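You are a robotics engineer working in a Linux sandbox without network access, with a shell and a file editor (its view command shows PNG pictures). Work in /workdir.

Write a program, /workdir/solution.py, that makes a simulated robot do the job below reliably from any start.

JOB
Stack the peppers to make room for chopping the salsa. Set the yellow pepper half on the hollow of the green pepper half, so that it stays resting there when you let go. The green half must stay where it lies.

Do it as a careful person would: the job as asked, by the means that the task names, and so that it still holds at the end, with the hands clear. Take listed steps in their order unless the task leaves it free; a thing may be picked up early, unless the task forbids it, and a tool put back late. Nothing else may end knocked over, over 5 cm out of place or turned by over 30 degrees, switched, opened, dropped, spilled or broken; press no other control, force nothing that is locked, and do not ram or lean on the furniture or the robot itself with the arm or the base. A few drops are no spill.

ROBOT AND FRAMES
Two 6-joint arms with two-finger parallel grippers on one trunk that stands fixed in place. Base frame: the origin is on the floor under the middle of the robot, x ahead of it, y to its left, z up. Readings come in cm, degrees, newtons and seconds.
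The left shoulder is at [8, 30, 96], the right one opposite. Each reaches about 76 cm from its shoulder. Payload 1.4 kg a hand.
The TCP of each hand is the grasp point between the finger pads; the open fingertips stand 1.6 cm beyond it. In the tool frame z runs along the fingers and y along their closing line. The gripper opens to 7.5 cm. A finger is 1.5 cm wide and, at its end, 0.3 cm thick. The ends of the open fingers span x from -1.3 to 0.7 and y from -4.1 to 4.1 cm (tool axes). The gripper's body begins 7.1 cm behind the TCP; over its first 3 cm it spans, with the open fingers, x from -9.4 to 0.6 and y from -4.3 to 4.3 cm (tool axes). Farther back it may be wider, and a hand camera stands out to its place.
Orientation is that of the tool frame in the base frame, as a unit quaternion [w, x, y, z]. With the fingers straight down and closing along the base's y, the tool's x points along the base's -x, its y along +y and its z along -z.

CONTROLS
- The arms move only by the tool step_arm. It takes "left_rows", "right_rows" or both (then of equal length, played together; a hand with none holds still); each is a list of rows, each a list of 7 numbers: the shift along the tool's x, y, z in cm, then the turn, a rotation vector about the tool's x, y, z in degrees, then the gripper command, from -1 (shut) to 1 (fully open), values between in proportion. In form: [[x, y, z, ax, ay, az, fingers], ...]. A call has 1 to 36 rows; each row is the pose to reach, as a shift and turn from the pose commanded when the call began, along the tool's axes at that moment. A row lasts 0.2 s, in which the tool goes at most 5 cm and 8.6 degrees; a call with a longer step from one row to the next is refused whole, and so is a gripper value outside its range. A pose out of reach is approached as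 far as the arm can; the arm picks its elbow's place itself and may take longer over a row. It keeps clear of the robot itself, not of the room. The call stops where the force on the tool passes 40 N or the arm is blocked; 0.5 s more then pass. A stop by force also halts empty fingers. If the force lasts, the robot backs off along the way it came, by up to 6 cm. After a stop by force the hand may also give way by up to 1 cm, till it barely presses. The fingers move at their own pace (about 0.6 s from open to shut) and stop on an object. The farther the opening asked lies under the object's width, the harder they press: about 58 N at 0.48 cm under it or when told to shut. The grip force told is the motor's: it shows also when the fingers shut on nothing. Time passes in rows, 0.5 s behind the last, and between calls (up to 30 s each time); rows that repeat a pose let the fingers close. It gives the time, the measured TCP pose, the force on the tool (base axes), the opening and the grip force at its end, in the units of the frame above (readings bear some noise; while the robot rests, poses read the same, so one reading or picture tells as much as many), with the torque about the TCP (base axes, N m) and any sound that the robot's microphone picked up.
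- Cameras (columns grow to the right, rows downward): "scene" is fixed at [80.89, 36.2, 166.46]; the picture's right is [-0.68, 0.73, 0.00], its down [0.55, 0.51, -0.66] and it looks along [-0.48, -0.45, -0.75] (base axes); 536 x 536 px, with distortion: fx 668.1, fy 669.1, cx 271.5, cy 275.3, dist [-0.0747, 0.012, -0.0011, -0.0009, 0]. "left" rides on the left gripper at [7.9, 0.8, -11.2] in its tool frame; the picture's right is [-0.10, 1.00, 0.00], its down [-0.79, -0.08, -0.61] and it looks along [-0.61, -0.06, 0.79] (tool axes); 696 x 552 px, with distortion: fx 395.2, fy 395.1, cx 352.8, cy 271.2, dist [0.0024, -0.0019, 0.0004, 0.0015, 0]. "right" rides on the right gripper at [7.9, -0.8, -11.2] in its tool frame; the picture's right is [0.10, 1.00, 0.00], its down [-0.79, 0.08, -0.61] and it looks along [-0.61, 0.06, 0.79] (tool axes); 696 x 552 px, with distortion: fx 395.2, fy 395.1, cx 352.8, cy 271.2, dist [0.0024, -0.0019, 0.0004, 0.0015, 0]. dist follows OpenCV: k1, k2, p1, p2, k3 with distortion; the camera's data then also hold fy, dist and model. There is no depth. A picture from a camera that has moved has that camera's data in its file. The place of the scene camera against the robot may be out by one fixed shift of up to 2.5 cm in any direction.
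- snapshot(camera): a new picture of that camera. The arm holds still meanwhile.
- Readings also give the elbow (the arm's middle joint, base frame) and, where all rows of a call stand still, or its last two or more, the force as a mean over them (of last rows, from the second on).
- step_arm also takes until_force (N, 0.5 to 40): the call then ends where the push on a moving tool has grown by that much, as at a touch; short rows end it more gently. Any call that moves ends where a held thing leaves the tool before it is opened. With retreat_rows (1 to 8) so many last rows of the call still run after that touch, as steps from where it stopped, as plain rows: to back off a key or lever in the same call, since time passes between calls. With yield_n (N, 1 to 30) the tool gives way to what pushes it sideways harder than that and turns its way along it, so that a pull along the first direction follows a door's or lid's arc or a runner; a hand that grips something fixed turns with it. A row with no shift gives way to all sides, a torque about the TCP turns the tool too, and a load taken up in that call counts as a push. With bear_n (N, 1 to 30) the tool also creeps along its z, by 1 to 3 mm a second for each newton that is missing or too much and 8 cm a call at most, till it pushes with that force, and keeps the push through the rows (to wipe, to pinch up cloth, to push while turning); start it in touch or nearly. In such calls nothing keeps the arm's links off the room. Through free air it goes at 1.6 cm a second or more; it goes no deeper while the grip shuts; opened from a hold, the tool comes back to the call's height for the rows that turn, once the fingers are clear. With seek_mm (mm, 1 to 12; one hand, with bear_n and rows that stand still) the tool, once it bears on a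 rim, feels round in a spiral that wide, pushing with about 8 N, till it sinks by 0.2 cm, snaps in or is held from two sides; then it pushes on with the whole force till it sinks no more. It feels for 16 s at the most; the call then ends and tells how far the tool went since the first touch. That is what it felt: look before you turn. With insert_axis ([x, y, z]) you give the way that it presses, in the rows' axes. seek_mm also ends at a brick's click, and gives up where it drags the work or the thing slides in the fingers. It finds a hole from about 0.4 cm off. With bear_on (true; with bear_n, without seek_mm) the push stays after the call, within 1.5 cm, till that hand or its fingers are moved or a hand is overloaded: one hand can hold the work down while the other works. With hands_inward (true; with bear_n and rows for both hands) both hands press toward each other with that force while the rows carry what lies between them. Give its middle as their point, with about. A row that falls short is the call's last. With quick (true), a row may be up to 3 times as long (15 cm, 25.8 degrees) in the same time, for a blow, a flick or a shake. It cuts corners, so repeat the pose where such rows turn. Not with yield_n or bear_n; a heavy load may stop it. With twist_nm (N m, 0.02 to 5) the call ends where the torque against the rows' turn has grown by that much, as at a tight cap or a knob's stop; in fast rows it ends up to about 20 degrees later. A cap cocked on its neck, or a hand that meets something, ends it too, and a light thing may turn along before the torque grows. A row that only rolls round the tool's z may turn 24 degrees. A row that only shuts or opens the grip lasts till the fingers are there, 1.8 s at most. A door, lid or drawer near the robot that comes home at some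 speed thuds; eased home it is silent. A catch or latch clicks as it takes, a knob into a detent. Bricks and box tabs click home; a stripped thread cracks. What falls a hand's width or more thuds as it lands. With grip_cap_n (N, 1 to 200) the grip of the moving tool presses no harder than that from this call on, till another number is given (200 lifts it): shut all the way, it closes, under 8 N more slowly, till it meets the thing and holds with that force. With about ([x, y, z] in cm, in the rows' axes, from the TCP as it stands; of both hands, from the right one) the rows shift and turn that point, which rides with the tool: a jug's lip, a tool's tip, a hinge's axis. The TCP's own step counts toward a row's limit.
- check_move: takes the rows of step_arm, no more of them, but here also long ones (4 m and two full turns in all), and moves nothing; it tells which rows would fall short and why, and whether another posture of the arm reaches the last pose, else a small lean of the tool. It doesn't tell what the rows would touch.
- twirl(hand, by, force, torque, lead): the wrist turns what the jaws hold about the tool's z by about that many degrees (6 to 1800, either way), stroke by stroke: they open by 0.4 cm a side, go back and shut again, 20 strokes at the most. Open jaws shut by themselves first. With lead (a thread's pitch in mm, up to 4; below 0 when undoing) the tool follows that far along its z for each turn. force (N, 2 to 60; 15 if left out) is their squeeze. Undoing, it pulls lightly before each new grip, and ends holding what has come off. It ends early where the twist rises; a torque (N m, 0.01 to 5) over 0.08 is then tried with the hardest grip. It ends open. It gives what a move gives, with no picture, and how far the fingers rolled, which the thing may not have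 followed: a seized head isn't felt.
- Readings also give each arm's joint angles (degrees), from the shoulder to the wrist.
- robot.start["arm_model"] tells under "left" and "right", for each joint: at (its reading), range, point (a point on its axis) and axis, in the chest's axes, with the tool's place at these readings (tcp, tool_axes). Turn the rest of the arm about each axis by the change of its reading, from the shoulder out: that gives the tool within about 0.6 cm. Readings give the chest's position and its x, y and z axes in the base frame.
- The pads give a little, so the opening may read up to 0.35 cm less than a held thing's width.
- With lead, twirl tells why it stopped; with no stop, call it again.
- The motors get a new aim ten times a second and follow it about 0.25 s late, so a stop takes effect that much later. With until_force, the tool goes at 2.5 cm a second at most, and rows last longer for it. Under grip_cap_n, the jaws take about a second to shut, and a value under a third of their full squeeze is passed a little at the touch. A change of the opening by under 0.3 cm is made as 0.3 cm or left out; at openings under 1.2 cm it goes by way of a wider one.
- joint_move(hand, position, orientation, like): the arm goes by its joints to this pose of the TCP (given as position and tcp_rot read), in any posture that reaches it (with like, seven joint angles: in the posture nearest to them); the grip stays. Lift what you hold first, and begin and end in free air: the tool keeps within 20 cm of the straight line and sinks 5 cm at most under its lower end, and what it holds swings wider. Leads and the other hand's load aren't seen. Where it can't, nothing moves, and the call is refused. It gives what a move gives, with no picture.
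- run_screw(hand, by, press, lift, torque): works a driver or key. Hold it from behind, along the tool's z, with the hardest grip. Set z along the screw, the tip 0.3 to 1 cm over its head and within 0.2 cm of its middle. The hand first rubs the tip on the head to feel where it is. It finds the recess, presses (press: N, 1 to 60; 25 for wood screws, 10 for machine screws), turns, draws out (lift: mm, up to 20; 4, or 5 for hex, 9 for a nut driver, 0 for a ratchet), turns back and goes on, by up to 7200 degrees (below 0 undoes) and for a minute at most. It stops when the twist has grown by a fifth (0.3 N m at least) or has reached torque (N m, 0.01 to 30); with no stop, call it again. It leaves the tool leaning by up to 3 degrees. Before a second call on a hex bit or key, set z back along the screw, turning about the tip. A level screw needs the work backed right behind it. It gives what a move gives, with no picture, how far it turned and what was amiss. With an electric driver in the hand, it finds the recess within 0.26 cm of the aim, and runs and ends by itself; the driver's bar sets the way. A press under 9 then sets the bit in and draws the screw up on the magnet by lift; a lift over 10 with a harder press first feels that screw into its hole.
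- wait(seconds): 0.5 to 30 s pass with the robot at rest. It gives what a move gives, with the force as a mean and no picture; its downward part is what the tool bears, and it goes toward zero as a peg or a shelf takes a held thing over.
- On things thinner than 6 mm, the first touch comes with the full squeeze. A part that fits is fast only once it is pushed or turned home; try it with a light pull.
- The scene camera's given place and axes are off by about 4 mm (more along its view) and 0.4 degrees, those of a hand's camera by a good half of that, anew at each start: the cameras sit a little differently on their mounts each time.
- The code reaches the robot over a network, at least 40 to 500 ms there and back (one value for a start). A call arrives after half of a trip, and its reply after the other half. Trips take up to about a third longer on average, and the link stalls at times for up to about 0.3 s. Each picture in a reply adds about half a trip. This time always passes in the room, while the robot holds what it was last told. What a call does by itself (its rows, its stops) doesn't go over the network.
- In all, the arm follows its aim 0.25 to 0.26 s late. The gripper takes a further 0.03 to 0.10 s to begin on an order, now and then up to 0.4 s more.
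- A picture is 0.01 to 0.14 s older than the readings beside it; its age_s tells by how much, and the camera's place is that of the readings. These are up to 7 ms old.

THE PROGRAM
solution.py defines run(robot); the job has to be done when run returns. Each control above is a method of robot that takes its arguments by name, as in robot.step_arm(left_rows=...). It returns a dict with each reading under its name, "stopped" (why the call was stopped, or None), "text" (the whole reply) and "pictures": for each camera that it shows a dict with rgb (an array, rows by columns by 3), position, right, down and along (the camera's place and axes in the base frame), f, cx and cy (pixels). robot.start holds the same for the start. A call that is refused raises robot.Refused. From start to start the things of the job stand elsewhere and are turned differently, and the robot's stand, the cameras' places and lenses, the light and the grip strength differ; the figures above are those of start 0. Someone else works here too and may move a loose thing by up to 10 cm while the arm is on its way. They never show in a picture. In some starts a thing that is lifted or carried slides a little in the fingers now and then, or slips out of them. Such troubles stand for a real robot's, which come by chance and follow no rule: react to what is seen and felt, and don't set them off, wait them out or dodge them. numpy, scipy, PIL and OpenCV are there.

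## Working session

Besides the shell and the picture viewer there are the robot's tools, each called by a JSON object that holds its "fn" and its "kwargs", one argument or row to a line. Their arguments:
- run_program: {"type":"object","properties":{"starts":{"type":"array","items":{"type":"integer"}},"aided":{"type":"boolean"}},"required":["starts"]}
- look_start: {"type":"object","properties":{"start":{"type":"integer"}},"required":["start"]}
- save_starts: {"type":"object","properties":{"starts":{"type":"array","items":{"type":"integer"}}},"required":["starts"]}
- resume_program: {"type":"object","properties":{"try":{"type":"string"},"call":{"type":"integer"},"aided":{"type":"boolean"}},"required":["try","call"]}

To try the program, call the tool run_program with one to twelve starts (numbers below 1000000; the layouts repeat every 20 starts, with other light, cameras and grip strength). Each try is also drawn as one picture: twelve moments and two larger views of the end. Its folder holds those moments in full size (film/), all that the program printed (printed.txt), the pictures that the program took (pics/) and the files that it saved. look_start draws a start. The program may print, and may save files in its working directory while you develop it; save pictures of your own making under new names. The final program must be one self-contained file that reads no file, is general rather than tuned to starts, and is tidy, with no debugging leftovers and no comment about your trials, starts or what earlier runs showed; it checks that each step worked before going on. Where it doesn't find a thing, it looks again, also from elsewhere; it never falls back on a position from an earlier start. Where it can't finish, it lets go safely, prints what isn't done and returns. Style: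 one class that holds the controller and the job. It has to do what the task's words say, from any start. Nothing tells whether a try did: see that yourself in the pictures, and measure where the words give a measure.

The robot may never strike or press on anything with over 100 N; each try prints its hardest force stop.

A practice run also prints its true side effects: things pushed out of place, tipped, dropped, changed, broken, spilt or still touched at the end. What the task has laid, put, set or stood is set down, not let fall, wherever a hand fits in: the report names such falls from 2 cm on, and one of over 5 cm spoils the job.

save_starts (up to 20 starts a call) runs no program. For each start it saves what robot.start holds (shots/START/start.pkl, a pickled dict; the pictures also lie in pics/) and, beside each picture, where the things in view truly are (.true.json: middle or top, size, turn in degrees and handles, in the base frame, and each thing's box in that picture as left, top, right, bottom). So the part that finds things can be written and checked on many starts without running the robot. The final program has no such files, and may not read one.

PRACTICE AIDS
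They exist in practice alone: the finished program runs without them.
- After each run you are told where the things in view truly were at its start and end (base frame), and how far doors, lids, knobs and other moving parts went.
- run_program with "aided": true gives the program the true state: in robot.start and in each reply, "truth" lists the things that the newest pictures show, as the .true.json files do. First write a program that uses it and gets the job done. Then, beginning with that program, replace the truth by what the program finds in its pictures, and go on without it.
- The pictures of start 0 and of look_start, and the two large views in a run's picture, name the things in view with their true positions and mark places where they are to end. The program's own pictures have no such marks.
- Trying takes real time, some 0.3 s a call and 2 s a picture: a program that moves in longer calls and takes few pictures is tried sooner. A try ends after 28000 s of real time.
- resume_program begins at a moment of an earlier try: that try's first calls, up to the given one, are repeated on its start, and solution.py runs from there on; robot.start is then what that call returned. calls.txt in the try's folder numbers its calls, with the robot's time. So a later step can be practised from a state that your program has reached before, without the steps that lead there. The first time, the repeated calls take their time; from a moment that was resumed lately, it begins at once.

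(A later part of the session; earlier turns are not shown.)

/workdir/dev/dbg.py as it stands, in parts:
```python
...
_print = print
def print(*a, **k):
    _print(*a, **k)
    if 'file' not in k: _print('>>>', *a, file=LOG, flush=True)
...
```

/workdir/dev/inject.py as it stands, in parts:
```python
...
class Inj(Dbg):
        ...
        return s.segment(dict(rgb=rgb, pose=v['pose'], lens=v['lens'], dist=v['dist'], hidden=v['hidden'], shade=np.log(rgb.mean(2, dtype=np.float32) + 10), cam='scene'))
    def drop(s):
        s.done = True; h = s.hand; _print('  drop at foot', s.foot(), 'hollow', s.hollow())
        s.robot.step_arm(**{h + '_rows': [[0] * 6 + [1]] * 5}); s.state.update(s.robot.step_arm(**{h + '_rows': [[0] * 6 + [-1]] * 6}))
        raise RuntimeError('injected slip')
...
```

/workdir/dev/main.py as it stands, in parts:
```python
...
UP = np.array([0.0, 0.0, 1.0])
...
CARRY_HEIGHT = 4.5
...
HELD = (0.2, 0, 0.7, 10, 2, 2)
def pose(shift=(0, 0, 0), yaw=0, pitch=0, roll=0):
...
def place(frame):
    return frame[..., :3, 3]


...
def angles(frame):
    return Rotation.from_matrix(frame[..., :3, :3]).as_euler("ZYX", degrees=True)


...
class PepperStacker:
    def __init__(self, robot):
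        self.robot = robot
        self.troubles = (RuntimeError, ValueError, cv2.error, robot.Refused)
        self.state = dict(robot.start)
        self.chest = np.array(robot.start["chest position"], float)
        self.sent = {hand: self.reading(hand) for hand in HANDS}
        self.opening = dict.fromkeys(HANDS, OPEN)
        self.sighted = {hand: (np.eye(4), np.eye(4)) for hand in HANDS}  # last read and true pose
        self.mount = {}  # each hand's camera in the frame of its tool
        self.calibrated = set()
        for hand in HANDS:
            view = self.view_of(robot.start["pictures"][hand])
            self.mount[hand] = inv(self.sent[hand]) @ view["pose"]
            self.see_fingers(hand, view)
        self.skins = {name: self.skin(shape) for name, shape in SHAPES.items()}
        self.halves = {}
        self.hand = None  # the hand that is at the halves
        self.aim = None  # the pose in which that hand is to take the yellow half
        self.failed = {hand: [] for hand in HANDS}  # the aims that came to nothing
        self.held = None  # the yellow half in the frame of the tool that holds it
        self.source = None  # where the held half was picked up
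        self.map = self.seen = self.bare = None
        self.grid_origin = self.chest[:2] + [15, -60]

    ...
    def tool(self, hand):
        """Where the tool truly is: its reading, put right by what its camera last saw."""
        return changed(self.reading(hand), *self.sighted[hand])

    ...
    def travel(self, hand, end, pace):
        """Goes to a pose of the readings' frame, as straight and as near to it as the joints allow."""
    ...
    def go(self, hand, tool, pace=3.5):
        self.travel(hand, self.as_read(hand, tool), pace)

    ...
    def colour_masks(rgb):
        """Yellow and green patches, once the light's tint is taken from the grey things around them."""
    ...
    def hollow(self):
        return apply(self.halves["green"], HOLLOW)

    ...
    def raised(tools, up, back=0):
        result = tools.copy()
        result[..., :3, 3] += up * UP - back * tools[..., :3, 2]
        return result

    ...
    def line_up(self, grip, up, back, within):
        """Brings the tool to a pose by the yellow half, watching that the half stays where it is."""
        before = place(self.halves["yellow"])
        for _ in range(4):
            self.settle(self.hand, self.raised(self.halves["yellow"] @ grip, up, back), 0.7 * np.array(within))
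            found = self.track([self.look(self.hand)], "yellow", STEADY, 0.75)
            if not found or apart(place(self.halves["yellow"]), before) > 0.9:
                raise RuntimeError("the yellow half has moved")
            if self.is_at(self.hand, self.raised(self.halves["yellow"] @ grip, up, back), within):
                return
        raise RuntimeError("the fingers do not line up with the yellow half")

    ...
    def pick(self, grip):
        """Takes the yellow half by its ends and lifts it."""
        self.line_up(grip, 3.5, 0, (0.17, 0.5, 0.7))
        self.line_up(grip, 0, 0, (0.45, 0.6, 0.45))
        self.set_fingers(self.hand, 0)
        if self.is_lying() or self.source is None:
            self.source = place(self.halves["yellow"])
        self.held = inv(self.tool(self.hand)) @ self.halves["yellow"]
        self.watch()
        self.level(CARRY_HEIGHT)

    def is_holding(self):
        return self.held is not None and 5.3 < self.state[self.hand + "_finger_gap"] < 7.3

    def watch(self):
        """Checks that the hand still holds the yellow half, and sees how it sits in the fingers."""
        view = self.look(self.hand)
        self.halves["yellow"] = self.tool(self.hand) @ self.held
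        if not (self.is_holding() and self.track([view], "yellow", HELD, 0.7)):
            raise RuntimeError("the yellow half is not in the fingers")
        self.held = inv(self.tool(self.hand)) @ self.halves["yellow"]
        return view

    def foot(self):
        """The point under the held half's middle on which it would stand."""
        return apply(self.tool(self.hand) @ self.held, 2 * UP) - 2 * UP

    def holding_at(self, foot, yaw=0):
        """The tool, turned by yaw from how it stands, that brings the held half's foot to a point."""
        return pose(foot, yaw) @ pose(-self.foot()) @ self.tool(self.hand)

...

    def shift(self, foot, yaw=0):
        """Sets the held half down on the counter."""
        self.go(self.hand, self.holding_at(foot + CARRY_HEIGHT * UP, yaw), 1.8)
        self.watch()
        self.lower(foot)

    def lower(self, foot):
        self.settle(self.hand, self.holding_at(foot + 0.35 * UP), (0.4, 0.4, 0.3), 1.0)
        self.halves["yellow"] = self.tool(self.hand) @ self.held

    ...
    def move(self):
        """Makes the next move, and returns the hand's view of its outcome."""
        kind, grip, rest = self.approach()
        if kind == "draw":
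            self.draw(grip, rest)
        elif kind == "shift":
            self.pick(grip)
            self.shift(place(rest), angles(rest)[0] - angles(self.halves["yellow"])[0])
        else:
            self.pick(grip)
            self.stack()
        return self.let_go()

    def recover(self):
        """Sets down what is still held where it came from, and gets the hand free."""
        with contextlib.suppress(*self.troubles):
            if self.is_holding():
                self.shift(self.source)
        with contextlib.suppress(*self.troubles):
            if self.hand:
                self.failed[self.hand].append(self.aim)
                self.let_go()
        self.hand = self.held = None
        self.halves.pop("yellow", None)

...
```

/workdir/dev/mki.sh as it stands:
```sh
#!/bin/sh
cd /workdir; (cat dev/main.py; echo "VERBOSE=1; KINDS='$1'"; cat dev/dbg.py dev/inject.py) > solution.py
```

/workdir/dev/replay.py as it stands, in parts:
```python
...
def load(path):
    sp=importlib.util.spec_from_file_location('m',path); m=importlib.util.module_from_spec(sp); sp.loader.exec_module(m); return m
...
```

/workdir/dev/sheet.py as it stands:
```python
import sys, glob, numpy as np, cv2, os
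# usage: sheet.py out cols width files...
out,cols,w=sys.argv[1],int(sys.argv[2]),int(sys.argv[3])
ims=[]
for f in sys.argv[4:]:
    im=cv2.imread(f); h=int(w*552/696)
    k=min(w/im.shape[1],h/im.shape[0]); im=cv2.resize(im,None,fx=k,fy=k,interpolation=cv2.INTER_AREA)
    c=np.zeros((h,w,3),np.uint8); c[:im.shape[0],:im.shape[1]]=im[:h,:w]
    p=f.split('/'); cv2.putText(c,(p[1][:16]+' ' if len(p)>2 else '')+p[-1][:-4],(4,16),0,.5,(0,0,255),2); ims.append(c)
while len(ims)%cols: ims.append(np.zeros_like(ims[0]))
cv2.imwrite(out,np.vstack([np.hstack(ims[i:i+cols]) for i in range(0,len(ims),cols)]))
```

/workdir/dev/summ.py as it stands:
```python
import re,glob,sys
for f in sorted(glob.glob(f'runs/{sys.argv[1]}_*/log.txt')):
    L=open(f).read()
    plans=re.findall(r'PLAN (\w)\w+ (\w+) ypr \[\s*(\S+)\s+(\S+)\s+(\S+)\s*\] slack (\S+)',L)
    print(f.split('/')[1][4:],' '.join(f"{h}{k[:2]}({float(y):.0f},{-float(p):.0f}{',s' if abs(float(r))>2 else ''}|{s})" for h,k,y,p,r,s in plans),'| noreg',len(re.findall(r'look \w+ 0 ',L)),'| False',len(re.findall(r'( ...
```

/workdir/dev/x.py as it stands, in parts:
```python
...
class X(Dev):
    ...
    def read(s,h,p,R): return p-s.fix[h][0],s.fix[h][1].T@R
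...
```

{"fn": "run_program", "kwargs": {
  "starts": [810001,820005,830008,840010,850012,860014,870015,880016,890018,900019,910002,920013]
}}

```text
start 810001: the program ran to its end; ended at 59 s after 29 calls; force stops 0; side effects: none; picture: runs/046_start810001/film.png
truly, at the start (base frame, cm): yellow pepper half middle [53.6, 23.0, 91.5], turned 10.0 degrees; green pepper half middle [45.3, -3.7, 91.8], turned -73.0 degrees; kitchen scale tare button middle [45.8, -73.1, 91.9], slid to -0.0 (shut 0.0, open 0.2); kitchen scale middle [54.0, -67.0, 90.9], turned -86.0 degrees
truly, at the end (base frame, cm): yellow pepper half middle [45.8, -4.3, 94.6], turned 17.0 degrees; green pepper half middle [45.5, -4.1, 91.8], turned -72.0 degrees; kitchen scale tare button middle [45.8, -73.1, 91.9], slid to -0.0 (shut 0.0, open 0.2); teaspoon middle [46.0, 75.0, 90.7], turned -82.0 degrees; kitchen scale middle [54.0, -67.0, 90.9], turned -86.0 degrees; pastry brush middle [54.0, 77.0, 90.6], turned -75.0 degrees; top pan unit pan drawer middle [54.6, -65.4, 77.0], slid to 0.0 (shut 0.0, open 47.5)
truly, parts that move: kitchen scale tare button slides from 0 (shut) to 2 (open) mm: -0 at the start, -0 to -0 on the way, -0 at the end; top pan unit pan drawer slides from 0 (shut) to 475 (open) mm: 0 at the start, 0 to 0 on the way, 0 at the end
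The yellow half rests on the hollow of the green half.

start 820005: the program ran to its end; ended at 62 s after 34 calls; force stops 0; side effects: none; picture: runs/046_start820005/film.png
truly, at the start (base frame, cm): yellow pepper half middle [49.9, 24.7, 91.5], turned -53.0 degrees; green pepper half middle [42.4, -13.4, 91.8], turned -24.0 degrees; kitchen scale middle [54.0, -72.0, 90.9], turned -86.0 degrees
truly, at the end (base frame, cm): yellow pepper half middle [42.7, -13.4, 94.7], turned -122.0 degrees; green pepper half middle [42.4, -13.4, 91.8], turned -24.0 degrees; teaspoon middle [46.0, 70.0, 90.7], turned -82.0 degrees; kitchen scale tare button middle [45.8, -78.1, 91.9], slid to -0.0 (shut 0.0, open 0.2); pastry brush middle [54.0, 72.0, 90.6], turned -75.0 degrees; kitchen scale middle [54.0, -72.0, 90.9], turned -86.0 degrees
truly, parts that move: kitchen scale tare button slides from 0 (shut) to 2 (open) mm: -0 at the start, -0 to -0 on the way, -0 at the end
The yellow half rests on the hollow of the green half.

start 830008: the program ran to its end; ended at 58 s after 31 calls; force stops 0; side effects: none; picture: runs/046_start830008/film.png
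truly, at the start (base frame, cm): yellow pepper half middle [42.6, 5.7, 91.5], turned -174.0 degrees; green pepper half middle [44.0, -7.8, 91.8], turned 171.0 degrees; kitchen scale middle [54.0, -72.0, 90.9], turned -86.0 degrees
truly, at the end (base frame, cm): yellow pepper half middle [43.8, -8.0, 94.7], turned -143.0 degrees; green pepper half middle [44.0, -7.8, 91.8], turned 171.0 degrees; kitchen scale tare button middle [45.8, -78.1, 91.9], slid to -0.0 (shut 0.0, open 0.2); kitchen scale middle [54.0, -72.0, 90.9], turned -86.0 degrees
truly, parts that move: kitchen scale tare button slides from 0 (shut) to 2 (open) mm: -0 at the start, -0 to -0 on the way, -0 at the end
The yellow half rests on the hollow of the green half.

start 840010: the program ran to its end; ended at 152 s after 93 calls; force stops 0; side effects: none; picture: runs/046_start840010/film.png
truly, at the start (base frame, cm): yellow pepper half middle [49.0, 8.3, 91.5], turned 105.0 degrees; green pepper half middle [47.8, -17.4, 91.8], turned -148.0 degrees; kitchen scale tare button middle [45.8, -78.1, 91.9], slid to -0.0 (shut 0.0, open 0.2); kitchen scale middle [54.0, -72.0, 90.9], turned -86.0 degrees
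truly, at the end (base frame, cm): yellow pepper half middle [47.8, -17.5, 94.6], turned 105.0 degrees; green pepper half middle [47.8, -17.5, 91.8], turned -147.0 degrees; kitchen scale tare button middle [45.8, -78.1, 91.9], slid to -0.0 (shut 0.0, open 0.2); kitchen scale middle [54.0, -72.0, 90.9], turned -86.0 degrees
truly, parts that move: kitchen scale tare button slides from 0 (shut) to 2 (open) mm: -0 at the start, -0 to -0 on the way, -0 at the end
A step failed: the yellow half has moved.
A step failed: the yellow half has moved.
The yellow half rests on the hollow of the green half.

start 850012: the program ran to its end; ended at 113 s after 55 calls; force stops 0; side effects: none; picture: runs/046_start850012/film.png
truly, at the start (base frame, cm): yellow pepper half middle [57.4, 0.7, 91.5], turned 103.0 degrees; green pepper half middle [46.4, -3.3, 91.8], turned 71.0 degrees; left middle cupboard door middle [39.9, 27.2, 50.5], turned to 0.0 degrees (shut 0.0, open 108.0); right middle cupboard door middle [39.9, -17.6, 50.5], turned to 0.0 degrees (shut 0.0, open 108.0); stock cube middle [72.9, -14.4, 92.3], turned -90.0 degrees
truly, at the end (base frame, cm): yellow pepper half middle [46.5, -3.1, 94.7], turned 101.0 degrees; green pepper half middle [46.5, -3.2, 91.8], turned 72.0 degrees; teaspoon middle [51.0, 65.0, 90.7], turned -82.0 degrees; pastry brush middle [59.0, 67.0, 90.6], turned -75.0 degrees; kitchen scale tare button middle [50.8, -83.1, 91.9], slid to -0.0 (shut 0.0, open 0.2)
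truly, parts that move: left middle cupboard door turns from 0 (shut) to 108 (open) degrees: 0 at the start, 0 to 0 on the way, 0 at the end; right middle cupboard door turns from 0 (shut) to 108 (open) degrees: 0 at the start, 0 to 0 on the way, 0 at the end; kitchen scale tare button slides from 0 (shut) to 2 (open) mm: -0 at the start, -0 to -0 on the way, -0 at the end
The yellow half rests on the hollow of the green half.

start 860014: the program ran to its end; ended at 106 s after 52 calls; force stops 0; side effects: none; picture: runs/046_start860014/film.png
truly, at the start (base frame, cm): yellow pepper half middle [51.2, 9.0, 91.5], turned -146.0 degrees; green pepper half middle [45.3, -18.6, 91.8], turned -85.0 degrees; pastry brush middle [54.0, 67.0, 90.6], turned -75.0 degrees; kitchen scale middle [54.0, -77.0, 90.9], turned -86.0 degrees
truly, at the end (base frame, cm): yellow pepper half middle [45.4, -18.5, 94.6], turned -92.0 degrees; green pepper half middle [45.3, -18.5, 91.8], turned -85.0 degrees; kitchen scale tare button middle [45.8, -83.1, 91.9], slid to -0.0 (shut 0.0, open 0.2); kitchen scale middle [54.0, -77.0, 90.9], turned -86.0 degrees
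truly, parts that move: kitchen scale tare button slides from 0 (shut) to 2 (open) mm: -0 at the start, -0 to -0 on the way, -0 at the end
The yellow half rests on the hollow of the green half.

start 870015: the program ran to its end; ended at 58 s after 30 calls; force stops 0; side effects: none; picture: runs/046_start870015/film.png
truly, at the start (base frame, cm): yellow pepper half middle [36.3, 13.4, 91.5], turned 177.0 degrees; green pepper half middle [40.2, -8.6, 91.8], turned -73.0 degrees; kitchen scale middle [54.0, -72.0, 90.9], turned -86.0 degrees
truly, at the end (base frame, cm): yellow pepper half middle [40.4, -8.7, 94.7], turned -164.0 degrees; green pepper half middle [40.3, -8.7, 91.8], turned -73.0 degrees; kitchen scale tare button middle [45.8, -78.1, 91.9], slid to -0.0 (shut 0.0, open 0.2); kitchen scale middle [54.0, -72.0, 90.9], turned -86.0 degrees
truly, parts that move: kitchen scale tare button slides from 0 (shut) to 2 (open) mm: -0 at the start, -0 to -0 on the way, -0 at the end
The yellow half rests on the hollow of the green half.

start 880016: the program ran to its end; ended at 106 s after 52 calls; force stops 0; side effects: none; picture: runs/046_start880016/film.png
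truly, at the start (base frame, cm): yellow pepper half middle [51.1, 10.7, 91.5], turned 75.0 degrees; green pepper half middle [50.8, -19.3, 91.8], turned 94.0 degrees; right middle cupboard door middle [44.9, -22.6, 50.5], turned to 0.0 degrees (shut 0.0, open 108.0); left middle cupboard door middle [44.9, 22.2, 50.5], turned to 0.0 degrees (shut 0.0, open 108.0)
truly, at the end (base frame, cm): yellow pepper half middle [50.7, -19.2, 94.6], turned 94.0 degrees; green pepper half middle [50.8, -19.2, 91.8], turned 94.0 degrees
truly, parts that move: right middle cupboard door turns from 0 (shut) to 108 (open) degrees: 0 at the start, 0 to 0 on the way, 0 at the end; left middle cupboard door turns from 0 (shut) to 108 (open) degrees: 0 at the start, 0 to 0 on the way, 0 at the end
The yellow half rests on the hollow of the green half.

start 890018: the program ran to its end; ended at 106 s after 56 calls; force stops 0; side effects: none; picture: runs/046_start890018/film.png
truly, at the start (base frame, cm): yellow pepper half middle [63.2, 7.2, 91.5], turned -56.0 degrees; green pepper half middle [50.2, -21.4, 91.8], turned -145.0 degrees; teaspoon middle [61.0, 55.0, 90.7], turned -82.0 degrees; pastry brush middle [69.0, 57.0, 90.6], turned -75.0 degrees; left middle cupboard door middle [49.9, 17.2, 50.5], turned to 0.0 degrees (shut 0.0, open 108.0); right middle cupboard door middle [49.9, -27.6, 50.5], turned to 0.0 degrees (shut 0.0, open 108.0)
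truly, at the end (base frame, cm): yellow pepper half middle [50.0, -21.6, 94.6], turned -97.0 degrees; green pepper half middle [50.2, -21.5, 91.8], turned -145.0 degrees
truly, parts that move: left middle cupboard door turns from 0 (shut) to 108 (open) degrees: 0 at the start, 0 to 0 on the way, 0 at the end; right middle cupboard door turns from 0 (shut) to 108 (open) degrees: 0 at the start, 0 to 0 on the way, 0 at the end
The yellow half rests on the hollow of the green half.

start 900019: the program ran to its end; ended at 58 s after 34 calls; force stops 0; side effects: none; picture: runs/046_start900019/film.png
truly, at the start (base frame, cm): yellow pepper half middle [48.1, 1.3, 91.5], turned 58.0 degrees; green pepper half middle [43.8, -14.6, 91.8], turned 164.0 degrees; pastry brush middle [54.0, 67.0, 90.6], turned -75.0 degrees
truly, at the end (base frame, cm): yellow pepper half middle [43.9, -14.9, 94.6], turned 38.0 degrees; green pepper half middle [43.7, -14.7, 91.8], turned 164.0 degrees; kitchen scale tare button middle [45.8, -83.1, 91.9], slid to -0.0 (shut 0.0, open 0.2); kitchen scale middle [54.0, -77.0, 90.9], turned -86.0 degrees
truly, parts that move: kitchen scale tare button slides from 0 (shut) to 2 (open) mm: -0 at the start, -0 to -0 on the way, -0 at the end
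The yellow half rests on the hollow of the green half.

start 910002: the program ran to its end; ended at 55 s after 31 calls; force stops 0; side effects: none; picture: runs/046_start910002/film.png
truly, at the start (base frame, cm): yellow pepper half middle [59.3, 23.6, 91.5], turned -118.0 degrees; green pepper half middle [57.1, 0.5, 91.8], turned 46.0 degrees; left middle cupboard door middle [39.9, 32.2, 50.5], turned to 0.0 degrees (shut 0.0, open 108.0); right middle cupboard door middle [39.9, -12.6, 50.5], turned to 0.0 degrees (shut 0.0, open 108.0); teaspoon middle [51.0, 70.0, 90.7], turned -82.0 degrees
truly, at the end (base frame, cm): yellow pepper half middle [57.0, 0.6, 94.6], turned -118.0 degrees; green pepper half middle [57.1, 0.5, 91.8], turned 46.0 degrees; teaspoon middle [51.0, 70.0, 90.7], turned -82.0 degrees; kitchen scale middle [59.0, -72.0, 90.9], turned -86.0 degrees; pastry brush middle [59.0, 72.0, 90.6], turned -75.0 degrees
truly, parts that move: left middle cupboard door turns from 0 (shut) to 108 (open) degrees: 0 at the start, 0 to 0 on the way, 0 at the end; right middle cupboard door turns from 0 (shut) to 108 (open) degrees: 0 at the start, 0 to 0 on the way, 0 at the end
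The yellow half rests on the hollow of the green half.

start 920013: the program ran to its end; ended at 61 s after 32 calls; force stops 0; side effects: none; picture: runs/046_start920013/film.png
truly, at the start (base frame, cm): yellow pepper half middle [52.8, 4.8, 91.5], turned -145.0 degrees; green pepper half middle [47.3, -10.7, 91.8], turned 147.0 degrees; left middle cupboard door middle [39.9, 27.2, 50.5], turned to 0.0 degrees (shut 0.0, open 108.0); right middle cupboard door middle [39.9, -17.6, 50.5], turned to 0.0 degrees (shut 0.0, open 108.0); pepper bowl middle [73.7, -20.8, 93.7], turned -90.0 degrees
truly, at the end (base frame, cm): yellow pepper half middle [47.3, -10.9, 94.6], turned -137.0 degrees; green pepper half middle [47.3, -10.7, 91.8], turned 147.0 degrees; kitchen scale tare button middle [50.8, -83.1, 91.9], slid to -0.0 (shut 0.0, open 0.2)
truly, parts that move: left middle cupboard door turns from 0 (shut) to 108 (open) degrees: 0 at the start, 0 to 0 on the way, 0 at the end; right middle cupboard door turns from 0 (shut) to 108 (open) degrees: 0 at the start, 0 to 0 on the way, 0 at the end; kitchen scale tare button slides from 0 (shut) to 2 (open) mm: -0 at the start, -0 to -0 on the way, -0 at the end
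The yellow half rests on the hollow of the green half.
```

```bash
cd /workdir; d=runs/046_start840010; ls $d/pics/*.png | xargs -n1 basename | tr '\n' ' '; python3 dev/sheet.py dev/s.png 5 340 $(ls $d/pics/*.png | grep -v 000_ | head -20)
```

```text
000_left.png 000_right.png 000_scene.png 004_scene.png 008_right.png 013_right.png 015_right.png 019_right.png 024_right.png 028_scene.png 032_right.png 036_right.png 039_right.png 043_right.png 048_right.png 052_scene.png 056_left.png 060_left.png 064_left.png 067_left.png 070_left.png 073_left.png 079_left.png 083_scene.png 087_right.png 092_right.png 094_right.png 096_right.png 098_right.png 101_right.png 104_right.png 107_right.png 112_right.png 115_scene.png 
```

View /workdir/dev/s.png

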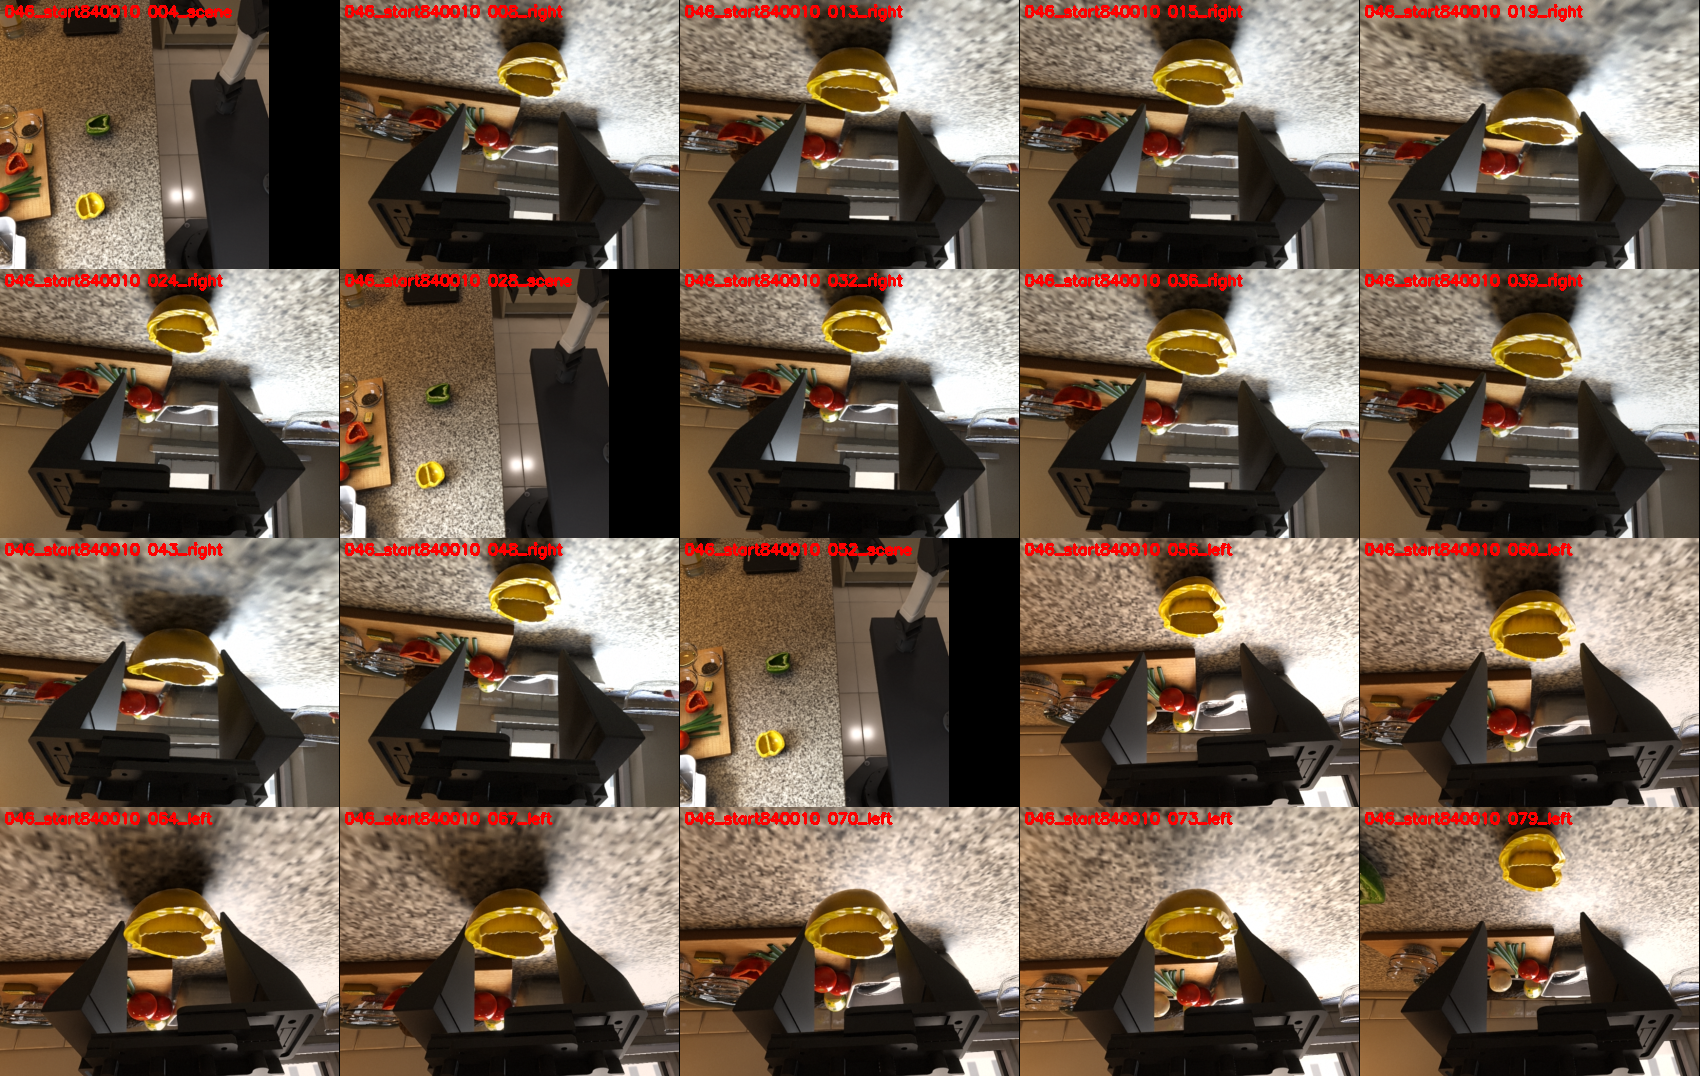

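```bash
cd /workdir; cat > dev/t_m2.py <<'E'
import sys; sys.path.insert(0,'dev')
from replay import *
import cv2
from scipy import ndimage
m=load('dev/main.py'); d='runs/046_start840010/pics/'; out=[]
for n in ('004_scene','028_scene','052_scene'):
    rgb=cv2.imread(d+n+'.png')[...,::-1]; k=m.PepperStacker.colour_masks(rgb)['yellow']; L,c=ndimage.label(k)
    i=max(range(1,c+1),key=lambda j:(L==j).sum()); print(n,np.array(ndimage.center_of_mass(L==i)),(L==i).sum())
for n in ('015_right','019_right','043_right','064_left'):
    im=cv2.imread(d+n+'.png'); k=m.PepperStacker.colour_masks(im[...,::-1])['yellow']
    cv2.drawContours(im,cv2.findContours(np.uint8(k),1,1)[0],-1,(255,0,255)); out.append(cv2.resize(im[60:340,200:520],None,fx=1.3,fy=1.3))
cv2.imwrite('dev/s.png',np.hstack(out))
im=cv2.imread(d+'019_right.png')[...,::-1]
for y in range(170,260,8): print(y,im[y,350],cv2.cvtColor(np.float32(im[y:y+1,350:351])+6,cv2.COLOR_RGB2HSV).ravel())
E
python3 dev/t_m2.py
```

```text
004_scene [409.77 178.83] 2559
028_scene [409.74 178.87] 2560
052_scene [409.66 178.83] 2555
170 [22 15  5] [35.29  0.61 28.  ]
178 [18 12  3] [36.    0.62 24.  ]
186 [41 26  6] [34.29  0.74 47.  ]
194 [67 41  4] [35.24  0.86 73.  ]
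202 [71 46  1] [38.57  0.91 77.  ]
210 [83 53  3] [37.5  0.9 89. ]
218 [90 58  8] [36.59  0.85 96.  ]
226 [85 56 12] [36.16  0.8  91.  ]
234 [95 69 32] [ 35.24   0.62 101.  ]
242 [254 253 252] [ 30.     0.01 260.  ]
250 [140 106  49] [ 37.58   0.62 146.  ]
258 [91 60 18] [34.52  0.75 97.  ]
```

View /workdir/dev/s.png

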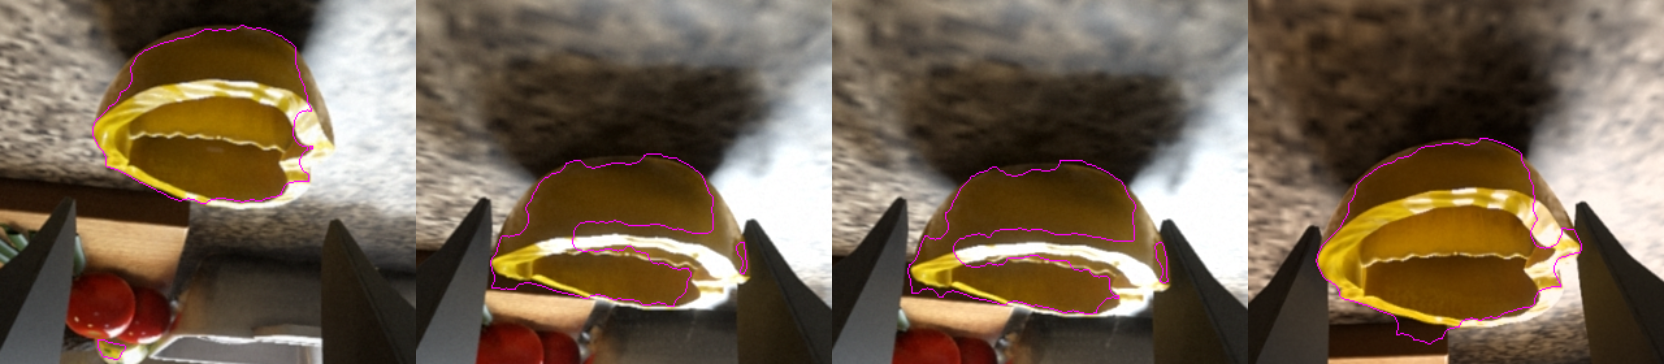

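```bash
cd /workdir; python3 - <<'E'
p='dev/main.py'; s=open(p).read()
def rep(a,b,n=1):
    global s
    assert s.count(a)==n,(a,s.count(a)); s=s.replace(a,b)
rep('''        self.source = None  # where the held half was picked up
''','''        self.source = None  # how the held half lay when it was picked up
''')
rep('''            self.source = place(self.halves["yellow"])
''','''            self.source = self.halves["yellow"]
''')
rep('''    def watch(self):
''','''    def watch(self, must_see=True):
''')
rep('''        if not (self.is_holding() and self.track([view], "yellow", HELD, 0.7)):
            raise RuntimeError("the yellow half is not in the fingers")
''','''        if not self.is_holding():
            raise RuntimeError("the yellow half is not in the fingers")
        if not self.track([view], "yellow", HELD, 0.7) and must_see:
            raise RuntimeError("the yellow half is not seen to sit well in the fingers")
''')
rep('''    def shift(self, foot, yaw=0):
        """Sets the held half down on the counter."""
        self.go(self.hand, self.holding_at(foot + CARRY_HEIGHT * UP, yaw), 1.8)
        self.watch()
        self.lower(foot)
''','''    def shift(self, rest):
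        """Sets the held half down on the counter, at this pose."""
        yaw = angles(rest)[0] - angles(self.tool(self.hand) @ self.held)[0]
        self.go(self.hand, self.holding_at(place(rest) + CARRY_HEIGHT * UP, yaw), 1.8)
        self.watch(must_see=False)
        self.lower(place(rest))
''')
rep('''            self.shift(place(rest), angles(rest)[0] - angles(self.halves["yellow"])[0])
''','''            self.shift(rest)
''')
rep('''            if self.is_holding():
                self.shift(self.source)
''','''            if self.is_holding():
                self.travel(self.hand, self.raised(self.sent[self.hand], 1.5), 1.2)
                self.shift(self.source)
''')
rep('''                raise RuntimeError("the yellow half has moved")
''','''                raise RuntimeError("the yellow half is not seen where it was")
''',2)
open(p,'w').write(s)
p='dev/inject.py'; s=open(p).read()
rep('''    def drop(s):''','''    blind = False; nw = 0
    def watch(s, **k):
        s.nw += 1
        if not s.done and s.kind in '12345' and s.nw >= int(s.kind): s.done = s.blind = True; _print('  blind at foot', s.foot(), 'hollow', s.hollow())
        return super().watch(**k)
    def track(s, views, name, spread, *a):
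        return False if s.blind and spread is HELD else super().track(views, name, spread, *a)
    def let_go(s):
        if s.blind: s.blind = False; _print('  lets go at foot', s.foot())
        return super().let_go()
    def drop(s):''')
open(p,'w').write(s)
E
awk 'length>120{print FILENAME": "FNR}' dev/main.py; sh dev/mki.sh 1234445
```

```text
(no output)
```

{"fn": "run_program", "kwargs": {
  "starts": [1901,1905,1907,1908,1910,1913,1915,1917,1919,1904],
  "aided": true
}}

```text
start 1901: the program ran to its end; ended at 183 s after 78 calls; force stops 0; side effects: none; picture: runs/047_start1901/film.png
truly, at the start (base frame, cm): yellow pepper half middle [53.6, 23.0, 91.5], turned 10.0 degrees; green pepper half middle [45.3, -3.7, 91.8], turned -73.0 degrees; kitchen scale tare button middle [45.8, -73.1, 91.9], slid to -0.0 (shut 0.0, open 0.2); kitchen scale middle [54.0, -67.0, 90.9], turned -86.0 degrees
truly, at the end (base frame, cm): yellow pepper half middle [45.6, -4.4, 94.7], turned 17.0 degrees; green pepper half middle [45.0, -4.0, 91.8], turned -76.0 degrees; kitchen scale tare button middle [45.8, -73.1, 91.9], slid to -0.0 (shut 0.0, open 0.2); teaspoon middle [46.0, 75.0, 90.7], turned -82.0 degrees; kitchen scale middle [54.0, -67.0, 90.9], turned -86.0 degrees; pastry brush middle [54.0, 77.0, 90.6], turned -75.0 degrees; top pan unit pan drawer middle [54.6, -65.4, 77.0], slid to 0.0 (shut 0.0, open 47.5)
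truly, parts that move: kitchen scale tare button slides from 0 (shut) to 2 (open) mm: -0 at the start, -0 to -0 on the way, -0 at the end; top pan unit pan drawer slides from 0 (shut) to 475 (open) mm: 0 at the start, 0 to 0 on the way, 0 at the end
INJECT 4
  blind at foot [46.98 -3.47 95.16] hollow [47.12 -3.65 93.1 ]
A step failed: the yellow half is not seen to sit well in the fingers.
  lets go at foot [55.27 23.88 90.27]
A step failed: the left arm stopped short: stopped in row 16 (left hand): the held thing left the tool; the commanded pose is now the measured one.
The yellow half rests on the hollow of the green half.

start 1905: the program ran to its end; ended at 127 s after 60 calls; force stops 0; side effects: none; picture: runs/047_start1905/film.png
truly, at the start (base frame, cm): yellow pepper half middle [49.9, 24.7, 91.5], turned -53.0 degrees; green pepper half middle [42.4, -13.4, 91.8], turned -24.0 degrees; kitchen scale middle [54.0, -72.0, 90.9], turned -86.0 degrees
truly, at the end (base frame, cm): yellow pepper half middle [42.5, -13.1, 94.7], turned -128.0 degrees; green pepper half middle [42.4, -13.4, 91.8], turned -24.0 degrees; kitchen scale tare button middle [45.8, -78.1, 91.9], slid to -0.0 (shut 0.0, open 0.2); kitchen scale middle [54.0, -72.0, 90.9], turned -86.0 degrees
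truly, parts that move: kitchen scale tare button slides from 0 (shut) to 2 (open) mm: -0 at the start, -0 to -0 on the way, -0 at the end
INJECT 3
  blind at foot [41.81 -5.36 95.06] hollow [ 40.46 -13.54  93.1 ]
A step failed: the yellow half is not seen to sit well in the fingers.
  lets go at foot [47.81 24.55 90.26]
The yellow half rests on the hollow of the green half.

start 1907: the program ran to its end; ended at 124 s after 57 calls; force stops 0; side effects: none; picture: runs/047_start1907/film.png
truly, at the start (base frame, cm): yellow pepper half middle [50.8, 6.8, 91.5], turned 162.0 degrees; green pepper half middle [48.7, -7.5, 91.8], turned 12.0 degrees; pastry brush middle [54.0, 67.0, 90.6], turned -75.0 degrees; kitchen scale middle [54.0, -77.0, 90.9], turned -86.0 degrees
truly, at the end (base frame, cm): yellow pepper half middle [48.5, -7.5, 94.6], turned -166.0 degrees; green pepper half middle [48.4, -7.6, 91.8], turned 11.0 degrees; kitchen scale tare button middle [45.8, -83.1, 91.9], slid to -0.0 (shut 0.0, open 0.2); kitchen scale middle [54.0, -77.0, 90.9], turned -86.0 degrees
truly, parts that move: kitchen scale tare button slides from 0 (shut) to 2 (open) mm: -0 at the start, -0 to -0 on the way, -0 at the end
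INJECT 4
  blind at foot [47.06 -6.48 95.36] hollow [47.13 -6.8  93.1 ]
A step failed: the yellow half is not seen to sit well in the fingers.
  lets go at foot [49.32  7.37 90.14]
The yellow half rests on the hollow of the green half.

start 1908: the program ran to its end; ended at 110 s after 56 calls; force stops 0; side effects: none; picture: runs/047_start1908/film.png
truly, at the start (base frame, cm): yellow pepper half middle [42.6, 5.7, 91.5], turned -174.0 degrees; green pepper half middle [44.0, -7.8, 91.8], turned 171.0 degrees; kitchen scale middle [54.0, -72.0, 90.9], turned -86.0 degrees
truly, at the end (base frame, cm): yellow pepper half middle [43.8, -7.9, 94.6], turned 180.0 degrees; green pepper half middle [44.0, -7.8, 91.8], turned 171.0 degrees; kitchen scale tare button middle [45.8, -78.1, 91.9], slid to -0.0 (shut 0.0, open 0.2); kitchen scale middle [54.0, -72.0, 90.9], turned -86.0 degrees
truly, parts that move: kitchen scale tare button slides from 0 (shut) to 2 (open) mm: -0 at the start, -0 to -0 on the way, -0 at the end
INJECT 2
  blind at foot [41.13  6.36 94.79] hollow [42.57 -7.54 93.1 ]
A step failed: the yellow half is not seen to sit well in the fingers.
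  lets go at foot [41.3   6.37 90.15]
The yellow half rests on the hollow of the green half.

start 1910: the program ran to its end; ended at 102 s after 64 calls; force stops 0; side effects: none; picture: runs/047_start1910/film.png
truly, at the start (base frame, cm): yellow pepper half middle [49.0, 8.3, 91.5], turned 105.0 degrees; green pepper half middle [47.8, -17.4, 91.8], turned -148.0 degrees; kitchen scale tare button middle [45.8, -78.1, 91.9], slid to -0.0 (shut 0.0, open 0.2); kitchen scale middle [54.0, -72.0, 90.9], turned -86.0 degrees
truly, at the end (base frame, cm): yellow pepper half middle [47.7, -17.5, 94.7], turned 108.0 degrees; green pepper half middle [47.8, -17.5, 91.8], turned -147.0 degrees; kitchen scale tare button middle [45.8, -78.1, 91.9], slid to -0.0 (shut 0.0, open 0.2); pastry brush middle [54.0, 72.0, 90.6], turned -75.0 degrees; kitchen scale middle [54.0, -72.0, 90.9], turned -86.0 degrees
truly, parts that move: kitchen scale tare button slides from 0 (shut) to 2 (open) mm: -0 at the start, -0 to -0 on the way, -0 at the end
INJECT 1
  blind at foot [49.44 10.57 90.  ] hollow [ 48.36 -15.49  93.1 ]
A step failed: the yellow half is not seen to sit well in the fingers.
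  lets go at foot [49.44 10.49 89.95]
The yellow half rests on the hollow of the green half.

start 1913: the program ran to its end; ended at 125 s after 63 calls; force stops 0; side effects: none; picture: runs/047_start1913/film.png
truly, at the start (base frame, cm): yellow pepper half middle [52.8, 4.8, 91.5], turned -145.0 degrees; green pepper half middle [47.3, -10.7, 91.8], turned 147.0 degrees; left middle cupboard door middle [39.9, 27.2, 50.5], turned to 0.0 degrees (shut 0.0, open 108.0); right middle cupboard door middle [39.9, -17.6, 50.5], turned to 0.0 degrees (shut 0.0, open 108.0); pepper bowl middle [73.7, -20.8, 93.7], turned -90.0 degrees
truly, at the end (base frame, cm): yellow pepper half middle [47.2, -10.8, 94.6], turned -137.0 degrees; green pepper half middle [47.2, -10.7, 91.8], turned 147.0 degrees; kitchen scale tare button middle [50.8, -83.1, 91.9], slid to -0.0 (shut 0.0, open 0.2)
truly, parts that move: left middle cupboard door turns from 0 (shut) to 108 (open) degrees: 0 at the start, 0 to 0 on the way, 0 at the end; right middle cupboard door turns from 0 (shut) to 108 (open) degrees: 0 at the start, 0 to 0 on the way, 0 at the end; kitchen scale tare button slides from 0 (shut) to 2 (open) mm: -0 at the start, -0 to -0 on the way, -0 at the end
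INJECT 3
  blind at foot [48.95 -4.15 95.35] hollow [ 46.32 -11.78  93.1 ]
A step failed: the yellow half is not seen to sit well in the fingers.
  lets go at foot [51.89  4.26 90.44]
The yellow half rests on the hollow of the green half.

start 1915: the program ran to its end; ended at 65 s after 36 calls; force stops 0; side effects: none; picture: runs/047_start1915/film.png
truly, at the start (base frame, cm): yellow pepper half middle [36.3, 13.4, 91.5], turned 177.0 degrees; green pepper half middle [40.2, -8.6, 91.8], turned -73.0 degrees; kitchen scale middle [54.0, -72.0, 90.9], turned -86.0 degrees
truly, at the end (base frame, cm): yellow pepper half middle [40.2, -9.0, 94.7], turned -180.0 degrees; green pepper half middle [40.3, -8.7, 91.8], turned -73.0 degrees; kitchen scale tare button middle [45.8, -78.1, 91.9], slid to -0.0 (shut 0.0, open 0.2); kitchen scale middle [54.0, -72.0, 90.9], turned -86.0 degrees
truly, parts that move: kitchen scale tare button slides from 0 (shut) to 2 (open) mm: -0 at the start, -0 to -0 on the way, -0 at the end
INJECT 5
The yellow half rests on the hollow of the green half.

start 1917: the program ran to its end; ended at 104 s after 59 calls; force stops 0; side effects: none; picture: runs/047_start1917/film.png
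truly, at the start (base frame, cm): yellow pepper half middle [57.8, 15.0, 91.5], turned 69.0 degrees; green pepper half middle [49.7, -11.1, 91.8], turned 130.0 degrees; left middle cupboard door middle [44.9, 32.2, 50.5], turned to 0.0 degrees (shut 0.0, open 108.0); right middle cupboard door middle [44.9, -12.6, 50.5], turned to 0.0 degrees (shut 0.0, open 108.0)
truly, at the end (base frame, cm): yellow pepper half middle [49.6, -11.5, 94.7], turned 46.0 degrees; green pepper half middle [49.7, -11.1, 91.8], turned 130.0 degrees; kitchen scale tare button middle [55.8, -78.1, 91.9], slid to -0.0 (shut 0.0, open 0.2)
truly, parts that move: left middle cupboard door turns from 0 (shut) to 108 (open) degrees: 0 at the start, 0 to 0 on the way, 0 at the end; right middle cupboard door turns from 0 (shut) to 108 (open) degrees: 0 at the start, 0 to 0 on the way, 0 at the end; kitchen scale tare button slides from 0 (shut) to 2 (open) mm: -0 at the start, -0 to -0 on the way, -0 at the end
INJECT 2
  blind at foot [60.48 15.23 94.59] hollow [ 52.64 -11.36  93.1 ]
A step failed: the yellow half is not seen to sit well in the fingers.
  lets go at foot [60.54 15.4  90.51]
The yellow half rests on the hollow of the green half.

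start 1919: the program ran to its end; ended at 104 s after 62 calls; force stops 0; side effects: none; picture: runs/047_start1919/film.png
truly, at the start (base frame, cm): yellow pepper half middle [48.1, 1.3, 91.5], turned 58.0 degrees; green pepper half middle [43.8, -14.6, 91.8], turned 164.0 degrees; pastry brush middle [54.0, 67.0, 90.6], turned -75.0 degrees
truly, at the end (base frame, cm): yellow pepper half middle [43.7, -14.8, 94.7], turned 36.0 degrees; green pepper half middle [43.7, -14.7, 91.8], turned 162.0 degrees; kitchen scale tare button middle [45.8, -83.1, 91.9], slid to -0.0 (shut 0.0, open 0.2); kitchen scale middle [54.0, -77.0, 90.9], turned -86.0 degrees
truly, parts that move: kitchen scale tare button slides from 0 (shut) to 2 (open) mm: -0 at the start, -0 to -0 on the way, -0 at the end
INJECT 4
  blind at foot [ 43.47 -15.32  95.22] hollow [ 43.59 -15.55  93.1 ]
A step failed: the yellow half is not seen to sit well in the fingers.
  lets go at foot [48.05  0.78 90.2 ]
The yellow half rests on the hollow of the green half.

start 1904: the program ran to its end; ended at 116 s after 56 calls; force stops 0; side effects: none; picture: runs/047_start1904/film.png
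truly, at the start (base frame, cm): yellow pepper half middle [53.6, 27.6, 91.5], turned 70.0 degrees; green pepper half middle [51.4, 4.4, 91.8], turned -120.0 degrees; kitchen scale tare button middle [45.8, -73.1, 91.9], slid to -0.0 (shut 0.0, open 0.2); kitchen scale middle [54.0, -67.0, 90.9], turned -86.0 degrees; top pan unit pan drawer middle [54.6, -65.4, 77.0], slid to 0.0 (shut 0.0, open 47.5)
truly, at the end (base frame, cm): yellow pepper half middle [51.7, 4.1, 94.7], turned 75.0 degrees; green pepper half middle [51.5, 4.4, 91.8], turned -120.0 degrees; kitchen scale middle [54.0, -67.0, 90.9], turned -86.0 degrees; top pan unit pan drawer middle [54.6, -65.4, 77.0], slid to 0.0 (shut 0.0, open 47.5)
truly, parts that move: kitchen scale tare button slides from 0 (shut) to 2 (open) mm: -0 at the start, -0 to -0 on the way, -0 at the end; top pan unit pan drawer slides from 0 (shut) to 475 (open) mm: 0 at the start, 0 to 0 on the way, 0 at the end
INJECT 4
  blind at foot [50.34  4.47 95.29] hollow [50.45  4.22 93.1 ]
A step failed: the yellow half is not seen to sit well in the fingers.
  lets go at foot [52.54 28.04 90.34]
The yellow half rests on the hollow of the green half.
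```

```bash
cd /workdir && ls && ls runs | tail -15 && cat dev/mk.sh && wc -l dev/main.py && python dev/summ.py 047
```

```text
dev
pics
runs
shots
solution.py
start0
046_start880016
046_start890018
046_start900019
046_start910002
046_start920013
047_start1901
047_start1904
047_start1905
047_start1907
047_start1908
047_start1910
047_start1913
047_start1915
047_start1917
047_start1919
#!/bin/sh
# dev/mk.sh 1|0 : build the instrumented solution; dev/mk.sh final : the plain one
cd /workdir
if [ "$1" = final ]; then cp dev/main.py solution.py; else (cat dev/main.py; echo "VERBOSE=$1"; cat dev/dbg.py) > solution.py; fi
868 dev/main.py
start1901 lst(-84,35,s|2.7) lst(-85,30,s|3.2) lst(-83,30,s|3.2) lst(-86,30,s|3.0) lst(-107,30,s|2.5) lst(-106,30,s|2.5) | noreg 0 | False 0
start1904 lst(-20,30|5.1) lst(-18,35|5.6) lst(-15,35|5.5) lst(-13,35|5.7) | noreg 0 | False 0
start1905 lst(36,35|6.2) lst(36,40|5.7) lst(32,40|5.9) lst(31,40|6.1) | noreg 0 | False 0
start1907 lst(-108,35,s|2.8) lst(-109,40,s|2.6) lst(-110,40,s|2.5) lst(-110,40,s|2.5) | noreg 0 | False 0
start1908 lst(-82,35|6.0) lst(-83,35|5.5) rst(90,30|2.3) rst(89,30|2.3) | noreg 0 | False 0
start1910 rst(16,45|1.9) rst(16,40|2.1) rst(15,40|2.2) rst(16,40|2.2) | noreg 0 | False 0
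start1913 lst(-49,40|4.3) lst(-55,40|3.7) lst(-53,40|4.0) lst(-57,40|3.8) | noreg 0 | False 0
start1915 rst(78,30|2.7) rst(88,35|2.7) | noreg 0 | False 0
start1917 lst(-14,45|4.1) lst(-15,45|4.8) lst(-9,45|4.7) lst(-13,45|4.7) | noreg 0 | False 0
start1919 lst(-32,45|6.5) lst(-30,40|5.6) lst(-35,40|5.6) lst(-32,40|5.6) | noreg 0 | False 0
```

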